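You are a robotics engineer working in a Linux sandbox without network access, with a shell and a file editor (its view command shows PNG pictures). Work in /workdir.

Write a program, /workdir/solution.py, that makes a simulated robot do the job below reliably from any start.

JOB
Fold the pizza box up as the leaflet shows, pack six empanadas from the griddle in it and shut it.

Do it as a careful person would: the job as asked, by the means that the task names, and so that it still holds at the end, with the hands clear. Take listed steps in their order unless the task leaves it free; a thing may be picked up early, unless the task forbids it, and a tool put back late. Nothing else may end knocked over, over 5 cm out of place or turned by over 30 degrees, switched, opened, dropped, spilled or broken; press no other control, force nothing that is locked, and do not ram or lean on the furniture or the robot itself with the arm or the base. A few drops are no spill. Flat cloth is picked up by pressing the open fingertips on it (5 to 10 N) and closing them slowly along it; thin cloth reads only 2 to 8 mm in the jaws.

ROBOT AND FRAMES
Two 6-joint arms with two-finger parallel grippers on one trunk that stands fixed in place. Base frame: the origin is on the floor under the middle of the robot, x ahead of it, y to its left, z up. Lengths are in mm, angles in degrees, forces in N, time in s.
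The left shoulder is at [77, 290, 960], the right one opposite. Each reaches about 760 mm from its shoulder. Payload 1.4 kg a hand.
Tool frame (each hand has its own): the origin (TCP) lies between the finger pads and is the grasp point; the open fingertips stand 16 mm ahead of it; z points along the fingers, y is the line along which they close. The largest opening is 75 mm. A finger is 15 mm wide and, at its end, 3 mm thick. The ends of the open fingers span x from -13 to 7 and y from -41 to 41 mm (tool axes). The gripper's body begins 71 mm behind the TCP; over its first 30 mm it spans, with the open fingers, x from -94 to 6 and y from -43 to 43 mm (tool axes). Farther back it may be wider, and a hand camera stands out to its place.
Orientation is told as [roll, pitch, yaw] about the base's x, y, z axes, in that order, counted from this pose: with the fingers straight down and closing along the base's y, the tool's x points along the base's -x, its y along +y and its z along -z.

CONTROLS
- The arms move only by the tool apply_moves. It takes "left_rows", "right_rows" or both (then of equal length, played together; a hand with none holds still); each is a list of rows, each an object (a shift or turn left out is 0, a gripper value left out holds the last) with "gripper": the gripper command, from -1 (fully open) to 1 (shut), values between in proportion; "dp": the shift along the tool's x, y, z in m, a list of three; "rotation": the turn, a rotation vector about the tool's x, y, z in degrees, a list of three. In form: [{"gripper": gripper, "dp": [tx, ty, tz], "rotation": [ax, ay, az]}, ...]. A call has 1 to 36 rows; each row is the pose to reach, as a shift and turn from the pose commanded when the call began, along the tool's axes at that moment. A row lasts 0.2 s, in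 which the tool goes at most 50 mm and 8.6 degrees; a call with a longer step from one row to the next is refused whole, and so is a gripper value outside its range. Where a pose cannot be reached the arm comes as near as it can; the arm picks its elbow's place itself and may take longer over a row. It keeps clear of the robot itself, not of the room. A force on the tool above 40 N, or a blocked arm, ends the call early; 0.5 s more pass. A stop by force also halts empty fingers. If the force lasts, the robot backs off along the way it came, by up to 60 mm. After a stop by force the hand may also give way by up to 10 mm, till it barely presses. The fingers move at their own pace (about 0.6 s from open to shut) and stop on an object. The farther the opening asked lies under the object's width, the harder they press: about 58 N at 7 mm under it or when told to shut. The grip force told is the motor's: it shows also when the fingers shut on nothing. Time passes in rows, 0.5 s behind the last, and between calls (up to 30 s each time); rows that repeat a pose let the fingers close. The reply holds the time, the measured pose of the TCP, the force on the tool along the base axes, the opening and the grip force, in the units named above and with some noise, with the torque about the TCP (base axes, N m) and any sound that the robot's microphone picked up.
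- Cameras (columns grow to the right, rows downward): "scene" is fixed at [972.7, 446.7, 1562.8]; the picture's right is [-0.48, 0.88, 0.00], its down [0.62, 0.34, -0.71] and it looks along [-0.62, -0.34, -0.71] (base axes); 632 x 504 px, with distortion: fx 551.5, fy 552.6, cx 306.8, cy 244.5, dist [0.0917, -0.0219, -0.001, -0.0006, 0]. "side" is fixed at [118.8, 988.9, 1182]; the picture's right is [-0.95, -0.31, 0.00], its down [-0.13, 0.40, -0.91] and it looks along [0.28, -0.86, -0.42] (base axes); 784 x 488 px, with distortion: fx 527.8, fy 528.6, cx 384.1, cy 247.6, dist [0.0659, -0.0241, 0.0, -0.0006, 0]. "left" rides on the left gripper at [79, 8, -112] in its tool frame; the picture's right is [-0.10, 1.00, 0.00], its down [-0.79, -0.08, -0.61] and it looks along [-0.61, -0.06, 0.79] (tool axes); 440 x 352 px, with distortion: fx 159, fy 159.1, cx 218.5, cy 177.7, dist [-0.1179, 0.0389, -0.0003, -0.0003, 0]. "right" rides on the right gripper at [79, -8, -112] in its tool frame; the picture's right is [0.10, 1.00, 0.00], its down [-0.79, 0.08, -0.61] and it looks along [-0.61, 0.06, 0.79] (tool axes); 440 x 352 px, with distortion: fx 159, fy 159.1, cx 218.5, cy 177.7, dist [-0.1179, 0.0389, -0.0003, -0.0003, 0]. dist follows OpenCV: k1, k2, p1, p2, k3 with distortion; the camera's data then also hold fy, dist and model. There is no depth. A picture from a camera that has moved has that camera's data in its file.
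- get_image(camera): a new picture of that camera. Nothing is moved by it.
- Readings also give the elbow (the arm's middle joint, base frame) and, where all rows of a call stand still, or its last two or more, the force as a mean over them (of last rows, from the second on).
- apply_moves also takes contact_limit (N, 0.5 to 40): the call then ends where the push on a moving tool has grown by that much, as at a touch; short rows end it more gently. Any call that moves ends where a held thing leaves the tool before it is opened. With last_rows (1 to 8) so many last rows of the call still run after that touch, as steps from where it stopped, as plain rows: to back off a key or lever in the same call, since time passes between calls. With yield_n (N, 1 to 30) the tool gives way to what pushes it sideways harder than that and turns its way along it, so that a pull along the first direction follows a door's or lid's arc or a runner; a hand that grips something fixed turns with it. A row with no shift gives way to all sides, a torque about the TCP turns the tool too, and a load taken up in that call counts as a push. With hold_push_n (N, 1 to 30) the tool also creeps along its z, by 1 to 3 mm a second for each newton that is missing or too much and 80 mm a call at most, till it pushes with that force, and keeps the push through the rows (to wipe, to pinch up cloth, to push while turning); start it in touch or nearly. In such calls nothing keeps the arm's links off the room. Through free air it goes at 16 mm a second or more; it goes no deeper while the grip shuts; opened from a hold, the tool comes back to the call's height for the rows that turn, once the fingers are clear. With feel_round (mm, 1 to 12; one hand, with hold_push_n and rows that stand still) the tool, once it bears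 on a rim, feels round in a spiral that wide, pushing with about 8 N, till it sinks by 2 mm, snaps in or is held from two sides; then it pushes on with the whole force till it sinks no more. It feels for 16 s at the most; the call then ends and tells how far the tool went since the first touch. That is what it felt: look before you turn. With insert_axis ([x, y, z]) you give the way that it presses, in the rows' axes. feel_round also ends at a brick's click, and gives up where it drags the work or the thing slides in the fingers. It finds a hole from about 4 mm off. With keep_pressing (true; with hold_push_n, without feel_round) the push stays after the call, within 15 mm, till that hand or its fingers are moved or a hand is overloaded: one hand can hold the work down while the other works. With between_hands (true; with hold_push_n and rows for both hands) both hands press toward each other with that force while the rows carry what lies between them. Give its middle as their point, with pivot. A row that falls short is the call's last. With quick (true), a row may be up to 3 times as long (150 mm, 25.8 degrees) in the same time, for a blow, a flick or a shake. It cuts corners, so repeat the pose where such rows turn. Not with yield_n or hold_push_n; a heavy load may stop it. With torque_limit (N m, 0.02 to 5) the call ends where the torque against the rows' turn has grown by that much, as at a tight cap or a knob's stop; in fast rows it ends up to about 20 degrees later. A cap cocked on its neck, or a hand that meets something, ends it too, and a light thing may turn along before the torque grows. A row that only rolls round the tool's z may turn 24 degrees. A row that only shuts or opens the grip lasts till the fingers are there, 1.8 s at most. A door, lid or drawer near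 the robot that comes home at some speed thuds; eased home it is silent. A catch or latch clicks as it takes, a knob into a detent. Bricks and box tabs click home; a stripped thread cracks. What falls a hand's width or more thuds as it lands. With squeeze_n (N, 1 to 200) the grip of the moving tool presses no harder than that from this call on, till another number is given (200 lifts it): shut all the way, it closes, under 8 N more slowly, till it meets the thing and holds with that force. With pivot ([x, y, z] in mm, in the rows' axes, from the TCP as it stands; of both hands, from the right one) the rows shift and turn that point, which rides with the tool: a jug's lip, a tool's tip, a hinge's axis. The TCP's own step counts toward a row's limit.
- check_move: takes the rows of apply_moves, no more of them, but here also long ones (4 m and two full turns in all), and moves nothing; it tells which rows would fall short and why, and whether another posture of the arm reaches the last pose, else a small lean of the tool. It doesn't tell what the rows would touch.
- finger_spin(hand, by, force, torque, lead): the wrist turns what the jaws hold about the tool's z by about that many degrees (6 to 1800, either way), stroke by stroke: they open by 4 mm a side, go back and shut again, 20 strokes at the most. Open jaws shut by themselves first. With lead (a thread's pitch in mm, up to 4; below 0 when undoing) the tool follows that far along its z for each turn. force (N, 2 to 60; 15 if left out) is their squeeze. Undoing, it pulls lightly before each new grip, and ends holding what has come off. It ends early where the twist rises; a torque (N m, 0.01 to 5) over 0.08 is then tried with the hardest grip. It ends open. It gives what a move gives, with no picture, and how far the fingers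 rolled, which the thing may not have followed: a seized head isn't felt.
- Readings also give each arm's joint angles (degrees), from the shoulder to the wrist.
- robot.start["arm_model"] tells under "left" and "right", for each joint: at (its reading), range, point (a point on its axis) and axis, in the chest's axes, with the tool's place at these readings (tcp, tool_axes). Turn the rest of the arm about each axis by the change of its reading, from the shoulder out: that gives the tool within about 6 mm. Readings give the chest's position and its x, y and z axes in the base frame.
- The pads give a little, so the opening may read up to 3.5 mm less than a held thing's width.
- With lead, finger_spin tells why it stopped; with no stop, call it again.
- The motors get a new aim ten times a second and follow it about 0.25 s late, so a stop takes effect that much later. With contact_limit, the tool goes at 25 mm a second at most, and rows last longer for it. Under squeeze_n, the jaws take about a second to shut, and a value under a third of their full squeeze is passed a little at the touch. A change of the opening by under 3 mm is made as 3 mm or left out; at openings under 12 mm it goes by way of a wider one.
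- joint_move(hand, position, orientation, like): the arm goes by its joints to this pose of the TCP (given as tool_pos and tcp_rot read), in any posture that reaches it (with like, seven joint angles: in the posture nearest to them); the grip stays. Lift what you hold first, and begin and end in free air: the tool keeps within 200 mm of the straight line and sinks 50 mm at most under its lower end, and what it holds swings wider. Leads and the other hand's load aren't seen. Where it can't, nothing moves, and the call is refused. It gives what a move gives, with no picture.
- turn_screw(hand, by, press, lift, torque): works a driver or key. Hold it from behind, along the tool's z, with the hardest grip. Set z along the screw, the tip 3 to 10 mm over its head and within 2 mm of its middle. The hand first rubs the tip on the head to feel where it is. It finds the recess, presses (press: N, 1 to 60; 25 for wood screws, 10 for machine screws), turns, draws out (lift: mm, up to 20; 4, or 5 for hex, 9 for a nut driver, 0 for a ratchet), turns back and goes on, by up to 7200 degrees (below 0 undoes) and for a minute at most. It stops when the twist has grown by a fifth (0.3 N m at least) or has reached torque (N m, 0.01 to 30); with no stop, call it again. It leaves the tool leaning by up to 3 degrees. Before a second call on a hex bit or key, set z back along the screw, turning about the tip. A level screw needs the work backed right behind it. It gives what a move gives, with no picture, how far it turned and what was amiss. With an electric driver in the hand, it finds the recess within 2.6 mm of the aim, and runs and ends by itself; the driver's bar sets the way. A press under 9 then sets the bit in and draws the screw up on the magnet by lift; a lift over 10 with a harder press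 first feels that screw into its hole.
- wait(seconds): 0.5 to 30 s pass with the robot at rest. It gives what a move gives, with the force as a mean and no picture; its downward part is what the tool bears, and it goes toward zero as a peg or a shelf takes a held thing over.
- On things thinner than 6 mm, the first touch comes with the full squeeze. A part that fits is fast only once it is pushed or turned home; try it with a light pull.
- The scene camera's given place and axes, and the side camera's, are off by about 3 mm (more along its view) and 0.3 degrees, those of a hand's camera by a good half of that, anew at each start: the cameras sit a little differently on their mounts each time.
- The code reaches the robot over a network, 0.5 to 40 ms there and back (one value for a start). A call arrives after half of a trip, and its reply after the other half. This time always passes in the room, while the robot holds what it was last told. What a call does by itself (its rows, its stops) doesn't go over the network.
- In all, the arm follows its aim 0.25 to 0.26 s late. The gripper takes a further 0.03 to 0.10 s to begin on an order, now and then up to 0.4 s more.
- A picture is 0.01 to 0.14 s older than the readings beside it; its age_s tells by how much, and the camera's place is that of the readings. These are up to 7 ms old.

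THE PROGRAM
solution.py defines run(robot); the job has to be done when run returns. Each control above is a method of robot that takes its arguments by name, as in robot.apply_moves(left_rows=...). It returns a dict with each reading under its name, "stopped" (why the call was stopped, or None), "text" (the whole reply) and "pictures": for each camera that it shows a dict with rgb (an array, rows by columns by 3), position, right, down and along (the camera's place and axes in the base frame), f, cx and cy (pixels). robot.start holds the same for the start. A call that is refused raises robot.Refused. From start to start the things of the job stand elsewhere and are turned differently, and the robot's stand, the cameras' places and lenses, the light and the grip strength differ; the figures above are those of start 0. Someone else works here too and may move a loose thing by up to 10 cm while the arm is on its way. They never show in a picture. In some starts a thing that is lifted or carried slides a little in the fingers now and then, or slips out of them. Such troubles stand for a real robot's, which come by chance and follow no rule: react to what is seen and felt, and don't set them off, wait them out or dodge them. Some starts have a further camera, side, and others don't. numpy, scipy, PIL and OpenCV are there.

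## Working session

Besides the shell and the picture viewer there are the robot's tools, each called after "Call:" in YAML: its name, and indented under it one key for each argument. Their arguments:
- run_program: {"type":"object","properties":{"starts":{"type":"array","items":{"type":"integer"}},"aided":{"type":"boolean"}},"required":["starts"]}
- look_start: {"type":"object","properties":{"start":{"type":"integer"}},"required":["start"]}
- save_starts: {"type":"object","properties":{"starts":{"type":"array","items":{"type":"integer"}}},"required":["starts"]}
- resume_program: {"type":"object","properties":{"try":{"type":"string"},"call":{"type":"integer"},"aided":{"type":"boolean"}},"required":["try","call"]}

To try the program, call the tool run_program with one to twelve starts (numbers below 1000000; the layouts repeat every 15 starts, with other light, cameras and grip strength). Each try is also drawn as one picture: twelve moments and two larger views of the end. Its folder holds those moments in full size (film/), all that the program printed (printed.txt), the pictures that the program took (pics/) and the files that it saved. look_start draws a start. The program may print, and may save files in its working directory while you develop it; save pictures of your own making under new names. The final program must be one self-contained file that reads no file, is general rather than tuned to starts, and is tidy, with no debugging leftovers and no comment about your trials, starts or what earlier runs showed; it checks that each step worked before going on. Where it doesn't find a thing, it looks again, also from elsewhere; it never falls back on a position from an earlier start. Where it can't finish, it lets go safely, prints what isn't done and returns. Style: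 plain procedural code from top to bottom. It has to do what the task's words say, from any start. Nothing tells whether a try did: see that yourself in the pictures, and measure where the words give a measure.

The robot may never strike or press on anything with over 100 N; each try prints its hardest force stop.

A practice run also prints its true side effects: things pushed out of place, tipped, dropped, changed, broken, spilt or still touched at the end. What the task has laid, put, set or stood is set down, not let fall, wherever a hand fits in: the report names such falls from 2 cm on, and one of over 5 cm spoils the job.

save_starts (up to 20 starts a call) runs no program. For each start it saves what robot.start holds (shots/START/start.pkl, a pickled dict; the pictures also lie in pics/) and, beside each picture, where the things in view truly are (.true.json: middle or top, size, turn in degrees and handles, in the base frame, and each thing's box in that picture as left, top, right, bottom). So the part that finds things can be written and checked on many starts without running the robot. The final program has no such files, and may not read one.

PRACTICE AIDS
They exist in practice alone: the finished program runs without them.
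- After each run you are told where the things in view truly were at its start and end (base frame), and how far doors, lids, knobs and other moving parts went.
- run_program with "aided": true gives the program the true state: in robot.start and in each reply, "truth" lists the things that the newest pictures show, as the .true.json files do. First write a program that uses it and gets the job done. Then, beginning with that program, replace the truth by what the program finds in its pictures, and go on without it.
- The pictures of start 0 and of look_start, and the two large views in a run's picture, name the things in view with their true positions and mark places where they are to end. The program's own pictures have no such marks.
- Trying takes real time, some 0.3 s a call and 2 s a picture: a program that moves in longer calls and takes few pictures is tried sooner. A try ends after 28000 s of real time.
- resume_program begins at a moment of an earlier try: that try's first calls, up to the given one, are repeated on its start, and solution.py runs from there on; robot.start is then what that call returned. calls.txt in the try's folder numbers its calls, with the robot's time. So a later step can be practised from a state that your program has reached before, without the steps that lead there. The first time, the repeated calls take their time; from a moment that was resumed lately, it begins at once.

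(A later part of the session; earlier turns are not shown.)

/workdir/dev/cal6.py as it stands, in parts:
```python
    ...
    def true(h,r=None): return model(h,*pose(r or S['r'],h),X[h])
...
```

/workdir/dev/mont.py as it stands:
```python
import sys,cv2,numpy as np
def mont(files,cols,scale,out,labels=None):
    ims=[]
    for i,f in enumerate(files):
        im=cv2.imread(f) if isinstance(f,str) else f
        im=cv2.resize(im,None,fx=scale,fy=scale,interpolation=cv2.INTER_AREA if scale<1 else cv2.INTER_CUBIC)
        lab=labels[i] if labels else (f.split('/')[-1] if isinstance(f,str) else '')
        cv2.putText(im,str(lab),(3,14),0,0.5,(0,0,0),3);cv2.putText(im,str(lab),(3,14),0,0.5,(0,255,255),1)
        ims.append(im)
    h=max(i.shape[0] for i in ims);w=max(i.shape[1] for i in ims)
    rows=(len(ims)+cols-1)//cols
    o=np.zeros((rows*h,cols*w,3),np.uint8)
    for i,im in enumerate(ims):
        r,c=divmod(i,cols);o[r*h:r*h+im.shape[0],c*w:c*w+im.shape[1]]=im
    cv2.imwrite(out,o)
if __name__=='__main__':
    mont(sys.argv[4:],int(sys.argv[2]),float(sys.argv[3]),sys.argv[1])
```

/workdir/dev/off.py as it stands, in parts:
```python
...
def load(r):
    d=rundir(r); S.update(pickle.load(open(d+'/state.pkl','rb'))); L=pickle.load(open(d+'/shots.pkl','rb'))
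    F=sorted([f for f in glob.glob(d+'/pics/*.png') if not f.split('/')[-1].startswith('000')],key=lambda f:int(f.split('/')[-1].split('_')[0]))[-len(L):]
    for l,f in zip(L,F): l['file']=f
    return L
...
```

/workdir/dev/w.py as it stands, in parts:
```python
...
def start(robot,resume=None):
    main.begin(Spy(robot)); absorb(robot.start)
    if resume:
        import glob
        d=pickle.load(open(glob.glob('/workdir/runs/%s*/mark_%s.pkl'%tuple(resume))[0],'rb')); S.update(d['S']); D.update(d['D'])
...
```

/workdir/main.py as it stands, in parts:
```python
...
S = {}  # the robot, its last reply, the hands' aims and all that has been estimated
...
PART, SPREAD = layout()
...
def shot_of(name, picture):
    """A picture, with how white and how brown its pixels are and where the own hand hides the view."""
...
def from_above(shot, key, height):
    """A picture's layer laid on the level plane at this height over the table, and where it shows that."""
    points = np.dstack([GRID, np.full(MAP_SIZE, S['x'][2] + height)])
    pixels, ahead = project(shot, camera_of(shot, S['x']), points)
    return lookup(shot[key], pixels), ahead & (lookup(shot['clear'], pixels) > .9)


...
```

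```bash
cd /workdir; cat dev/f4.py; cat dev/ex.py | head -100; cat dev/off.py; cat dev/clear.py
```

```text
from f3 import *
def uncrease(al=-60,u=30):
    h='left'; f=Flap('left',(u,346),0,'lid flap',44.3,pitch=-15); r=22; T=lambda t: f.P(r*cos(t),1.5+r*sin(t)); O=f.O
    mv(h,(T(98)+[0,0,70],O(8),40),squeeze_n=45); mv(h,(T(98),O(8),40),*[(T(98),O(8),3,0,1)]*5,tag='grip')
    way=[(T(90+a),O(a),3,0,1,3*Z) for a in np.linspace(8,al,10)]
    mv(h,*way[1:],tag='rolled',turn=8); snap(h); wait(6,'dwell'); mv(h,*way[-2:5:-1],tag='back',turn=8); a=way[6]
    mv(h,*[(a[0],a[1],40)]*3,(a[0]-a[1][:,2]*60,a[1],40),(a[0]+[0,0,90],O(0),40),step=20); snap(h); wait(.5,'rest'); setbox()
def liftlid(top=75,u=30,p=-25):
    h='left'; lf=angle('lid flap')
    def P(t):
        b,l=t*.85,t*.15; return lidpt(b,l,192,0,u)+20*np.array([0,cos(t+lf),sin(t+lf)])
    O=lambda t: ori(0,min(lf-90+t+min(t,10),58),p)
    mv(h,(P(0)-O(0)[:,2]*70,O(0),40),squeeze_n=25); mv(h,(P(0),O(0),40),*[(P(0),O(0),3,0,1)]*5,tag='grip')
    ts=np.linspace(0,top,11); way=[(P(t),O(t),3,0,1,1.2*np.array([0,-sin(t),cos(t)])+2*min(1,t/15)*np.array([0,cos(t),sin(t)])) for t in ts]
    mv(h,*way[1:],tag='top',step=25); show(); wait(4,'dwell')
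    mv(h,*[w[:5] for w in way[9:3:-1]],tag='back'); a=way[4]
    mv(h,*[(a[0],a[1],50)]*3,(a[0]-a[1][:,2]*50,a[1],50),(a[0]+[0,0,80],O(0),50),step=20); show('rest')
def ajar(u=30,p=-12,s=140):
    h='left'; R=ori(0,0,p)
    for a in((90,25),(90,38),(90,52),(90,68)):
        t=sum(a); mv(h,(lidpt(*a,s,2,u),R,0,0,None,2*np.array([0,-sin(t),cos(t)])),step=15,tag=str(a))
    show(); wait(5,'dwell'); mv('right',([-50,-190,70],ori(0,20,-25),0))
    mv(h,(lidpt(90,50,s,2,u),R,0),(lidpt(90,30,s,25,u),R,0),([u,190,200],ori(0,-15,p),0),step=12); show('rest')
def tuck(u=0,F=9,p=-20):
    h='left'; R=ori(0,-15,-12); b,l=angle('back wall'),angle('lid'); x=lidpt(b,0,0)[1]
    mv(h,([u,x+30,120],R,0),([u,x+20,28],R,0),([u,107,28],R,0),step=15,tag='stop')
    h='right'; t0=180-b-l; O=lambda r: ori(0,r,p); Q=lambda th,s,n=2: lidpt(90,90-th,s,n,u)
    mv(h,([u,-150,240],O(-15),75,1),(lidpt(b,l,150,30,u),O(-20),75,1),squeeze_n=200,tag='over')
    mv(h,*[(Q(th,150),O(np.interp(th,[24,45],[0,-20])),75,1,None,1.5*Z) for th in np.linspace(min(t0,50),24,5)],step=12,tag='24'); show()
    def front(th,d,gap=0): return Q(th,192,0)+[0,-1.5-gap,-d]
    wl=lambda F: ([u,106,28],R,0,0,None,[0,-F,0])
    for th,d,gap,f,r in((23,19,18,.4,2),(22,24,6,.8,3),(21,26,-1,1,4),(17,26,-1,1,5),(13,26,-1,1,6),(9,25,0,.9,6)):
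        mv2([wl(F*f)],[(front(th,d,gap),O(r),75,-1,None,[0,F*f,-1.5])],step=6,tag='th%d'%th); show()
    mv2([wl(0)],[(front(9,25,8),O(6),75,-1)],step=6,tag='off'); mv(h,(front(9,25,8)+[0,0,60],O(0),75,-1)); show('rest')
    mv(h,(Q(9,172,25),O(0),0)); mv(h,(Q(9,172),O(0),0),(Q(4,172),O(0),0,0,None,3*Z),(Q(0,172),O(0),0,0,None,8*Z),step=6,tag='home'); show(); wait(5,'dwell')
    mv2([([u,160,150],R,0)],[(Q(0,172),O(0),0),(Q(0,172,100),O(0),0)],step=12); show('rest'); wait(20,'later')
def pack1(e,uv,p=-30,sq=3,w=39.5):
    h='right'; yaw=np.degrees(np.arctan2(B['R'][1,0],B['R'][0,0])); c=(np.array(e['centre'])-B['c'])@B['R']; a=(e['yaw']-yaw+90)%180-90
    R=ori(a,0,p); o=rz(a)@[4,0,0]; P=np.array([c[0],c[1],7.])+o; wf=lambda: (S['r'][h+'_gripper_width'],S['r'][h+'_grasp_force'])
    mv(h,(P+[0,0,70],R,60),squeeze_n=sq); mv(h,(P,R,60),step=15)
    for w in(39.5,34,28):
        mv(h,(P,R,w)); F=wf()
        if F[1]>1: break
    mv(h,(P+[0,0,66],R,w),step=20); plog(F,wf())
    R=ori(0,0,p); P=np.array([uv[0]+4,uv[1],7.])
    mv(h,(P+[0,0,66],R,w)); mv(h,(P,R,w),step=12); mv(h,*[(P,R,54)]*3,(P+[0,0,80],R,54),step=15)
def packall():
    mv('left',([0,330,200],ori(0),75)); show()
    E=sorted(empanadas(),key=lambda e:(-round(e['centre'][1]/40),e['centre'][0])); plog(len(E))
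    for (x,y),uv in zip(((359,-125),(462,-127),(565,-129),(358,-203),(460,-205),(563,-207)),((-43,52),(43,52),(43,2),(-43,2),(-43,-48),(43,-48))):
        mv('right',((np.array([x,y,840])-B['c'])@B['R'],ori(0,0,-30),60)); snap('right'); wait(.5)
        pack1(min(empanadas(),key=lambda e:np.hypot(e['centre'][0]-x,e['centre'][1]-y)),uv)
    show('packed'); setbox()
def stopfront(u=0):
    h='right'; R=ori(0,30,-25); mv(h,([u,-125,100],R,0),squeeze_n=200); mv(h,([u,-118,20],R,0),([u,-104,20],R,0),step=15,tag='stop')
def liftlid(top=75,u=10,p=-25,T=0):
    h='left'; lf=angle('lid flap')
    def P(t):
        b,l=t*.85,t*.15; return lidpt(b,l,192,0,u)+20*np.array([0,cos(t+lf),sin(t+lf)])
    O=lambda t: ori(0,min(lf-90+t,42),p)
    mv(h,(P(0)-O(0)[:,2]*70,O(0),40),squeeze_n=25); mv(h,(P(0),O(0),40),*[(P(0),O(0),3,0,1)]*5,tag='grip')
    ts=np.linspace(0,top,13); way=[(P(t),O(t),3,0,1,1.2*np.array([0,-sin(t),cos(t)])+T*min(1,t/15)*np.array([0,cos(t),sin(t)])) for t in ts]
    for k in(1,5,9): mv(h,*way[k:k+4],tag='%d'%ts[k+3],step=25); show()
    wait(5,'dwell')
    mv(h,*[w[:5] for w in way[11:4:-1]],tag='back'); a=way[5]
    mv(h,*[(a[0],a[1],50)]*3,(a[0]-a[1][:,2]*50,a[1],50),(a[0]+[0,0,80],O(0),50),step=20); show('rest')
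def ajar(u=5,p=-15):
    h='left'; way=[]
    for b,l,s,lam in((90,25,140,8),(90,38,125,8),(90,48,100,20)):
        t=b+l; way.append((lidpt(b,l,s,2,u),ori(0,-lam,p),0,0,None,220/s*np.array([0,-sin(t),cos(t)])))
    mv(h,*way,step=12,tag='138'); show(); mv('right',([0,-190,50],ori(0,20,-25),0),([0,-190,200],ori(0,0,-20),75))
    mv(h,(lidpt(90,60,70,2,u),ori(0,-40,p),0,0,None,3*np.array([0,-.5,-.87])),step=10,tag='150'); show()
def tuck(u=0,F=9,p=-20):
    h='right'; O=lambda r: ori(0,r,p); Q=lambda th,s,n=2: lidpt(90,90-th,s,n,u)
    mv(h,(Q(30,145)+[0,0,60],O(-5),75,1),(Q(30,145),O(-3),75,1),(Q(25,145),O(0),75,1,None,1.5*Z),squeeze_n=200,step=15,tag='over'); show()
    R=ori(0,-15,-12); mv('left',(Q(30,70,20),ori(0,-40,-15),0),([u,135,70],ori(0,-25,-12),0),([u,125,38],R,0),([u,108,38],R,0),step=12,tag='stop'); show()
    def front(th,d,gap=0): return Q(th,192,0)+[0,-1.5-gap,-d]
    wl=lambda F: ([u,106,38],R,0,0,None,[0,-F,0])
    for th,d,gap,f,r in((23,19,18,.4,2),(22,24,6,.8,3),(21,26,-1,1,4),(17,26,-1,1,5),(13,26,-1,1,6),(9,25,0,.9,6)):
        mv2([wl(F*f)],[(front(th,d,gap),O(r),75,-1,None,[0,F*f,-1.5])],step=6,tag='th%d'%th); show()
    mv2([wl(0)],[(front(9,25,8),O(6),75,-1)],step=6,tag='off'); mv(h,(front(9,25,8)+[0,0,60],O(0),75,-1)); show('rest')
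    mv(h,(Q(9,172,25),O(0),0)); mv(h,(Q(9,172),O(0),0),(Q(4,172),O(0),0,0,None,3*Z),(Q(0,172),O(0),0,0,None,8*Z),step=6,tag='home'); show(); wait(5,'dwell')
    mv2([([u,160,150],R,0)],[(Q(0,172),O(0),0),(Q(0,172,100),O(0),0)],step=12); show('rest'); wait(20,'later')
def pack1(e,uv,p=-30,sq=9,w=0):
    h='right'; yaw=np.degrees(np.arctan2(B['R'][1,0],B['R'][0,0])); c=(np.array(e['centre'])-B['c'])@B['R']; a=(e['yaw']-yaw+90)%180-90
    R=ori(a,0,p); o=rz(a)@[4,0,0]; P=np.array([c[0],c[1],7.])+o; wf=lambda: (S['r'][h+'_gripper_width'],S['r'][h+'_grasp_force'])
    mv(h,(P+[0,0,70],R,60),squeeze_n=200); mv(h,(P,R,60),step=15); w=36
    mv(h,(P,R,w)); F=wf()
    mv(h,(P+[0,0,66],R,w),step=20); plog(F,wf())
    R=ori(0,0,p); P=np.array([uv[0]+8,uv[1]-4,7.])
    mv(h,(P+[0,0,66],R,w)); mv(h,(P,R,w),step=12); mv(h,*[(P,R,54)]*3,(P+[0,0,80],R,54),step=15)
def tuck(u=0,F=3.5,p=-20):
    h='right'; O=lambda r: ori(0,r,p); Q=lambda th,s,n=2: lidpt(90,90-th,s,n,u)
    mv(h,(Q(30,145)+[0,0,60],O(-5),75,1),(Q(30,145),O(-3),75,1),(Q(25,145),O(0),75,1,None,1.5*Z),squeeze_n=200,step=15,tag='over'); show()
    R=ori(0,-15,-12); mv('left',(Q(30,70,20),ori(0,-40,-15),0),([u,135,70],ori(0,-25,-12),0),([u,125,38],R,0),([u,107,38],R,0,0,None,[0,-1.5,0]),step=12,tag='stop'); show(); setbox()
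    def front(th,d,gap=0): return Q(th,192,0)+[0,-1.5-gap,-d]
    for i,(th,d,gap,f,r) in enumerate(((22,22,14,.6,0),(20,23,4,.9,1),(17,23,1,1,3),(13,23,0,1,5),(9,23,1,.8,7),(7.5,21,2,.6,7))):
        track(h,[(front(th,d,gap),O(r),75,-1,None,[0,F*f,-2.5*f])],step=6,tag='th%d'%th,reset=i==0,gain=.6); show()
    mv(h,(Q(7,150),O(3),75,1,None,[0,-1.5,-2]),step=8,tag='off'); show()
    mv(h,(Q(4,165),O(0),75,1,None,[0,-1,-3]),(Q(0,170),O(0),75,1,None,8*Z),step=6,tag='home'); show(); wait(5,'dwell')
    mv('left',([u,140,38],R,0),([u,180,150],R,0))
    mv(h,(Q(0,170),O(0),75,1),(Q(0,170,100),O(0),75,1),step=12); show('rest'); wait(20,'later')
import sys
from cal6 import *
import base,clear
from geo import boxpose
LOG=open('log.txt','w',buffering=1)
import builtins
def plog(*a): builtins.print(*a,file=LOG)
base.print=plog
B={}
class Far(Exception): pass
SHORT={'left side':'LS','right side':'RS','left front ear':'LFE','right front ear':'RFE','left back ear':'LBE','right back ear':'RBE','front wall':'FW','wall top':'WT','inner wall':'IW','back wall':'BW','lid':'LID','left lid wing':'LW','right lid wing':'RW'}
def state(tag=''):
    T=S['r']['truth']; b=[t for t in T if t['name']=='pizza box']
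    plog('  >',tag,'t',S['r']['clock'],(b[0]['centre'],b[0]['yaw'],b[0]['tilt']) if b else None,' '.join('%s=%.0f'%(SHORT.get(t['name'][10:],t['name'][10:]),t['now']) for t in T if 'now' in t))
def setbox(c=None,yaw=None):
    if c is None:
        T={t['name']:t for t in S['r']['truth']}; P=[];Q=[]
        for n,uv in(('',(0,0)),(' left side',(-101.5,0)),(' right side',(101.5,0)),(' front wall',(0,-101.5)),(' back wall',(0,101.5))):
            t=T.get('pizza box'+n)
            if t: P.append(uv);Q.append(t.get('pivot',t['centre'])[:2])
        if T.get('pizza box back wall',{'now':0})['now']<1 and T.get('pizza box lid',{'now':0})['now']<1:
            for n,uv in((' lid',(0,154)),(' lid flap',(0,346))):
                t=T.get('pizza box'+n)
                if t: P.append(uv);Q.append(t['pivot'][:2])
        if len(P)<2: plog('nobox'); return
        P=np.array(P,float)@[1,1j];Q=np.array(Q)@[1,1j]; a=np.angle(((Q-Q.mean())*np.conj(P-P.mean())).sum())
        if abs(P-P.mean()).max()<60 and 'pizza box' in T: a=np.radians(T['pizza box']['yaw'])
        z=Q.mean()-P.mean()*np.exp(1j*a); c=[z.real,z.imag]; yaw=np.degrees(a)
    B['c']=np.array([c[0],c[1],740.]);B['R']=rz(yaw)
def ori(psi,roll=0,pitch=0): return rz(psi)@rx(roll)@ry(pitch)@R0
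def W(h,tip,R,w=None,f=0,g=None,F=None,F2=None):
    "tip: box coords of pad tip of finger f (+1/-1, 0 middle) at opening w"
    Rw=B['R']@R; p=B['c']+B['R']@np.array(tip,float)-Rw@[0,f*(w or 0)/2,16]
    a,A=reading(h,p,Rw)
    if margin(h,a,A)<0: plog('MARGIN',h,np.round(tip),ik(h,a,A)); raise Far()
    FF[h]=None
    if F is not None:
        Fa=B['R']@np.array(F,float); Fb=B['R']@np.array(F2 if F2 is not None else [0,0,0],float)
        FF[h]=(Fa+Fb,(np.cross(Rw@[0,f*(w or 0)/2,16],Fa)+np.cross(Rw@[0,-f*(w or 0)/2,16],Fb))/1000); a,A=loaded(h,a,A,*FF[h])
    if margin(h,a,A)<0: plog('MARGIN',h,np.round(tip),ik(h,a,A)); raise Far()
    return a,A,(g if g is not None else None if w is None else 1-w/37.5)
def tips(h):
    p,R=true(h); w=S['r'][h+'_gripper_width']
    plog('    tips',h[0],*[(p+R@[0,f*w/2,16]-B['c'])@B['R'] for f in(-1,1)])
def mv(h,*ws,tag=None,**kw):
    r=play({h:[W(h,*w) for w in ws]},quiet=True,**kw); brief([h],tag); chk(r); return r
def mv2(wl,wr,tag='',**kw):
    r=play({'left':[W('left',*w) for w in wl],'right':[W('right',*w) for w in wr]},quiet=True,**kw); brief(['left','right'],tag); chk(r); return r
PREV={}
def chk(r):
    if 'out of reach' in r['text'] or (r['stopped'] and 'left the tool' not in r['stopped']): raise Far()
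def brief(hs,tag=''):
    r=S['r']; s=str(tag)+': '
    for h in hs:
        p,R=true(h); w=r[h+'_gripper_width']; t=[(p+R@[0,f*w/2,16]-B['c'])@B['R'] for f in(-1,1)]
        s+='%s %s%s F%s w%.0f/%.1f '%(h[0],t[0].round().astype(int),t[1].round().astype(int) if w>3 else '',(wrench(h)[:3]@B['R']).round().astype(int),w,r[h+'_grasp_force'])
    g=clear.gap(*[clear.balls(h,*pose(r,h)) for h in('left','right')])
    if g<40: s+='GAP%.0f '%g
    now={}; angle('')
    for t in r['truth']:
        if t['name']=='pizza box': now['box']='%.0f,%.0f,%.0f/%.0f/%.0f'%(*t['centre'],t['yaw'],t['tilt'])
        if 'now' in t: now[SHORT.get(t['name'][10:],t['name'][10:])]=int(round(t['now']))
    if r['stopped'] or 'out of reach' in r['text']: tag=tag or ''
    if tag is None: return
    s+=' '.join('%s=%s'%(k,v) for k,v in now.items() if PREV.get(k,0)!=v); PREV.update(now)
    if tag!=None: plog(s,*[l.replace('approached as far as the arm can','')[:130] for l in r['text'].split('\n') if l and not l.startswith(('stops so far','clock','left_','right_','chest','left joints','right joints'))])
def wait(t,tag=None):
    S['r']=S['robot'].wait(seconds=t); brief([],tag)
def boxnow():
    b=[t for t in S['r']['truth'] if t['name']=='pizza box'][0]; return (np.array(b['centre'])-B['c'])@B['R']
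def drag(h,at,d,psi=0,z=-3):
    at=np.array(at,float); d=np.array(d,float); R=ori(psi)
    mv(h,([*at,100],R,75),([*at,12],R,75)); mv(h,([*at,z],R,75),step=4)
    c=at.copy()
    for i in range(8):
        e=d-boxnow()[:2]
        if np.linalg.norm(e)<2.5: break
        c=c+e; mv(h,([*c,z],R,75),step=10)
    p,_=true(h); t=(p-B['c'])@B['R']
    mv(h,([t[0],t[1],z],R,75)); mv(h,([t[0],t[1],100],R,75)); snap(h); wait(.5); setbox()
ANG={}
def angle(name):
    for t in S['r']['truth']:
        if 'now' in t: ANG[t['name'][10:]]=t['now']
    return ANG.get(name,0)
class Counted:
    def __init__(s,r,n=0): s.r=r; s.n=n; s.start=r.start; s.Refused=r.Refused
    def __getattr__(s,k):
        def f(**a): s.n+=1; return getattr(s.r,k)(**a)
        return f
HOLD={}
def begin(robot,name=None):
    init(Counted(robot))
    if name is None: setbox(); return
    d=pickle.load(open('/workdir/dev/marks/%s.pkl'%name,'rb')); S['robot'].n=d['n']
    for a,b in zip((cmd,B,HOLD,ANG,PREV),d['s']): a.update(b)
def mark(name):
    import os
    plog('MARK',name,os.getcwd()[-11:],S['robot'].n); pickle.dump(dict(n=S['robot'].n,s=(cmd,B,HOLD,ANG,PREV)),open('/workdir/dev/marks/%s.pkl'%name,'wb'))
"offline helpers"
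import sys,glob,pickle; sys.path[:0]=['/workdir','/workdir/dev']
import numpy as np,cv2,main
from main import *
from mont import mont
from t1 import draw
np.set_printoptions(precision=1,suppress=True,linewidth=200)
def rundir(r): return glob.glob('/workdir/runs/%s'%r+('' if 'start' in r else '*'))[0]
def load(r):
    d=rundir(r); S.update(pickle.load(open(d+'/state.pkl','rb'))); L=pickle.load(open(d+'/shots.pkl','rb'))
    F=sorted([f for f in glob.glob(d+'/pics/*.png') if not f.split('/')[-1].startswith('000')],key=lambda f:int(f.split('/')[-1].split('_')[0]))[-len(L):]
    for l,f in zip(L,F): l['file']=f
    return L
def shot(l,state=True):
    S['reply']=l['reply']
    if state: S['x']=l['x'].copy(); S['cov']=l['cov'].copy()
    return shot_of(l['name'],dict(l['pic'],rgb=cv2.imread(l['file'])[...,::-1].copy()))
from base import *
import re
from scipy.optimize import least_squares
HP=np.array([[-80,30,-75],[-80,-30,-75],[-5,30,-80],[-5,-30,-80],[-44,0,-120],[-44,0,-166],[79,0,-112],[30,0,-130],[-10,0,-10],[-35,0,-45.]]); HI_=[0,0,0,0,1,1,2,3,4,4]
def balls(h,p,R):
    p,R,sh,el,wr,W,A,Bm=fk(h,ik(h,p,R),True)
    return np.r_[p+HP@R.T,[W+70*Bm[:,0],W+35*Bm[:,0],wr],[wr+(el-wr)*s for s in(.2,.4,.6,.8,1)]]
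KIND=np.array(HI_+[5,5,6]+[7]*5)
RAD=np.array([25,45,25,12,25,40,45,40.])
def gap(a,b,r=RAD): r=r[KIND]; return (np.linalg.norm(a[...,:,None,:]-b[...,None,:,:],axis=-1)-r[:,None]-r).min((-1,-2))
def shelf(P,r=RAD,y=(155,855,790)):
    d=np.stack([P[...,0]-y[0],P[...,2]-y[1],y[2]-P[...,2],abs(P[...,1])-440],-1)
    return (np.linalg.norm(np.maximum(d,0),axis=-1)+np.minimum(d.max(-1),0)-r[KIND]).min(-1)
if __name__=='__main__':
    O=pickle.load(open('../runs/035_start6/chk.pkl','rb')); A=[];Sh=[];SN=[]
    for W,t in O:
        m=[(int(k),w) for k,w in re.findall(r'\(row (\d+): ([^;]*);',t)]
        k,w=min(m) if m else (32,'')
        if k==1: continue
        mid=lambda h:balls(h,(W[h][k-2][0]+W[h][min(k-1,30)][0])/2,W[h][0][1])
        if len(W)==2:
            if 'other arm' in w: A.append([mid('left'),mid('right')])
        else: (Sh if 'body' in w else SN).append(mid('left'))
    A,Sh,SN=map(np.array,(A,Sh,SN))
    res=lambda z: np.r_[gap(A[:,0],A[:,1],z[:8]),shelf(Sh,z[:8],z[8:]),np.minimum(shelf(SN,z[:8],z[8:]),0),(z-np.r_[RAD,155,855,790])*.1]
    z=least_squares(res,np.r_[RAD,155,855,790],loss='soft_l1',f_scale=4).x
    print(z.round(),np.percentile(gap(A[:,0],A[:,1],z[:8]),[2,16,50,84,98]),np.percentile(shelf(Sh,z[:8],z[8:]),[2,16,50,84,98]))
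```

```bash
cd /workdir; cat dev/t1.py dev/t2.py dev/mont.py; cat solution.py; ls shots/0 shots/0/pics; python3 - <<'E'
import json,glob
for s in range(15):
    T={}
    for f in glob.glob('shots/%d/pics/*.true.json'%s):
        d=json.load(open(f)); d=d if isinstance(d,list) else d.get('things',d)
        for t in d:
            if t['name'].startswith('pizza box ') or t['name']=='empanada': continue
            T[t['name']]=t
    print(s,len(glob.glob('shots/%d/pics/*.png'%s)),'; '.join('%s %s %s y%s'%(k,[round(a) for a in t.get('centre',t.get('top',[]))],[round(a) for a in t.get('size',[])],round(t.get('yaw',0))) for k,t in T.items() if t.get('centre',[0,0])[1]>-520).replace(' ',''))
E
```

```text
import sys,time,pickle; sys.path[:0]=['/workdir','/workdir/dev']
import numpy as np,cv2
from main import *
import geo; from mont import mont
np.set_printoptions(precision=1,suppress=True,linewidth=200)
def draw(shot,panels=NAMES,k=2):
    d=cv2.resize(shot['picture']['rgb'][...,::-1],None,fx=k,fy=k); d=(d*(.6+.4*cv2.resize(shot['clear'],None,fx=k,fy=k))[...,None]).astype(np.uint8)
    s=outline_in(shot,S['x'],panels)
    if len(s['points']):
        o,h=edges_near(shot,s,3)
        for p,oo,hh in zip(s['pixels'],o,h): cv2.circle(d,tuple(np.rint(p*k+(k-1)/2).astype(int)),1,(255,0,0) if hh>10 and abs(oo)<1.2 else (0,0,255),-1)
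    return d
if __name__=='__main__':
  ims=[]
  for i in range(15):
    d=pickle.load(open(f'/workdir/shots/{i}/start.pkl','rb')); c,yaw=geo.boxpose(geo.truth(i))
    S.update(reply=d,x=np.zeros(len(SPREAD)),cov=np.diag(SPREAD**2)); S['x'][:4]=420,150,740,0
    t=time.time(); sh={n:shot_of(n,p) for n,p in d['pictures'].items()}
    search_pose([sh['scene']],NAMES,240,90,12); t1=time.time()-t; e0=S['x'][[0,1,3]]-[c[0],c[1],np.degrees(yaw)]
    search_pose([sh['scene']],NAMES,16,5,4)
    r=[fit(sh[n]) for n in('scene','side','left','right')]
    print(i,'%.1f %.1f'%(t1,time.time()-t),e0,S['x'][:4]-[c[0],c[1],740,np.degrees(yaw)],r)
    if i in(0,4,8): ims+=[cv2.resize(draw(sh[n]),(880,704)) for n in('scene','left','right')]
  mont(ims,3,.6,'/workdir/dev/out/a.png',list(range(9)))
from off import *
import collections
acc=collections.defaultdict(list); ims=[]
for r in('096_start0','096_start1','096_start6','096_start13'):
    L=load(r); m=S['bare']/np.maximum(S['seen'],1); im=np.dstack([m*255,m*255,np.where(S['seen']>0,m*255,128)]).astype(np.uint8)[::-1,::-1].copy(); ims.append(im)
    x,cov=S['x'].copy(),S['cov'].copy()
    for l in L:
        s=shot(l,False); S['x']=x.copy(); S['cov']=cov+np.diag(np.r_[9,9,9,.3,np.zeros(len(x)-4)]); fit(s); seen=outline_in(s,S['x'],NAMES); o,h=edges_near(s,seen,4)
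        cam=camera_of(s,S['x']); P=to_box(seen['points']); t=seen['along']@box_frame()[1]; out=np.cross(UP,seen['along'])
        k=((project(s,cam,seen['points']+out)[0]-seen['pixels'])*seen['normal']).sum(1); ob=(out*np.sign(k)[:,None])@box_frame()[1]
        for p,n,kk,oo,hh,pn in zip(P,ob,abs(k),o,h,seen['panel']):
            if kk>.55: acc[(NAMES[pn].replace('left ','').replace('right ',''),round(n[0]*np.sign(p[0]),1)+0,round(n[1],1)+0,int(p[1]//25*25) if abs(n[0])>.9 else int(abs(p[0])//50*50))].append(oo/kk if hh>10 else np.nan)
for k in sorted(acc): a=np.array(acc[k]); print(k,len(a),'%.0f%%'%(100*np.isfinite(a).mean()),np.nanpercentile(a,[25,50,75]) if np.isfinite(a).any() else '')
L=load('096_start6'); s=shot(L[3],False); u,v=np.meshgrid(np.arange(-170,170,.304),np.arange(-20,-235,-.304)); P=np.dstack([u,v,0*u+3])@box_frame()[1].T+S['x'][:3]
im=cv2.remap(s['picture']['rgb'][...,::-1],project(s,camera_of(s,S['x']),P)[0].astype(np.float32),None,cv2.INTER_CUBIC)
a=np.vstack([np.hstack(ims[:2]),np.hstack(ims[2:])]); cv2.imwrite('out/a.png',np.vstack([a,cv2.resize(im,(1120,708))[100:]]))
import sys,cv2,numpy as np
def mont(files,cols,scale,out,labels=None):
    ims=[]
    for i,f in enumerate(files):
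        im=cv2.imread(f) if isinstance(f,str) else f
        im=cv2.resize(im,None,fx=scale,fy=scale,interpolation=cv2.INTER_AREA if scale<1 else cv2.INTER_CUBIC)
        lab=labels[i] if labels else (f.split('/')[-1] if isinstance(f,str) else '')
        cv2.putText(im,str(lab),(3,14),0,0.5,(0,0,0),3);cv2.putText(im,str(lab),(3,14),0,0.5,(0,255,255),1)
        ims.append(im)
    h=max(i.shape[0] for i in ims);w=max(i.shape[1] for i in ims)
    rows=(len(ims)+cols-1)//cols
    o=np.zeros((rows*h,cols*w,3),np.uint8)
    for i,im in enumerate(ims):
        r,c=divmod(i,cols);o[r*h:r*h+im.shape[0],c*w:c*w+im.shape[1]]=im
    cv2.imwrite(out,o)
if __name__=='__main__':
    mont(sys.argv[4:],int(sys.argv[2]),float(sys.argv[3]),sys.argv[1])
import sys; sys.path.insert(0,'/workdir/dev')
from w import *
def cal():
    main.calibrate('left',list(views_over_blank())); main.park('left'); main.calibrate('right',list(views_from_front()))
    for h in HANDS: plog(h,S['x'][PART[h]])
def run(robot): steps(robot,['find_blank',cal])
shots/0:
pics
start.pkl

shots/0/pics:
000_left.json
000_left.png
000_left.true.json
000_right.json
000_right.png
000_right.true.json
000_scene.json
000_scene.png
000_scene.true.json
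000_side.json
000_side.png
000_side.true.json
0 4 pizzabox[303,180,741][203,203,3]y-2
1 4 pizzabox[460,87,741][203,203,3]y2
2 4 pizzabox[396,88,741][203,203,3]y26;griddle[348,-255,745][170,320,10]y-85
3 4 pizzabox[389,212,741][203,203,3]y-5;griddle[468,-162,745][170,320,10]y-96
4 4 pizzabox[331,161,741][203,203,3]y59
5 4 pizzabox[398,165,741][203,203,3]y-4;griddle[430,-197,745][170,320,10]y66
6 4 pizzabox[408,156,741][203,203,3]y8;griddle[461,-168,745][170,320,10]y-91
7 4 pizzabox[421,233,741][203,203,3]y-3;griddle[455,-211,745][170,320,10]y25
8 4 pizzabox[334,128,741][203,203,3]y19
9 4 pizzabox[411,106,741][203,203,3]y-20
10 4 pizzabox[428,163,741][203,203,3]y-3
11 4 pizzabox[351,110,741][203,203,3]y27;griddle[398,-234,745][170,320,10]y73
12 4 pizzabox[374,173,741][203,203,3]y-11;griddle[382,-151,745][170,320,10]y-89
13 4 pizzabox[534,131,741][203,203,3]y20;griddle[504,-248,745][170,320,10]y-88
14 4 pizzabox[398,209,741][203,203,3]y14;griddle[537,-183,745][170,320,10]y-107
```

```bash
cd /workdir/dev; cat > t3.py <<'E'
from off import *
ims=[]
for i in range(15):
    d=pickle.load(open(f'/workdir/shots/{i}/start.pkl','rb'))
    S.update(reply=d,x=np.zeros(len(SPREAD)),cov=np.diag(SPREAD**2)); S['x'][:4]=420,150,740,0
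    sh=shot_of('scene',d['pictures']['scene'])
    im=[]
    for k in range(3):
        sh['c']=np.ascontiguousarray(sh['rgb'][...,2-k]); a,m=from_above(sh,'c',0); im.append(a*m)
    im=np.dstack(im).astype(np.uint8)
    for x in (200,400,600,800): im[int((x-40)/2.5),::4]=255
    for y in range(-600,800,200): im[::4,min(559,int((y+620)/2.5))]=255
    ims.append(im[::-1,::-1].copy())
mont(ims,3,.92,'/workdir/dev/out/a.png',[str(i) for i in range(15)])
E
python3 t3.py
```

```text
(no output)
```

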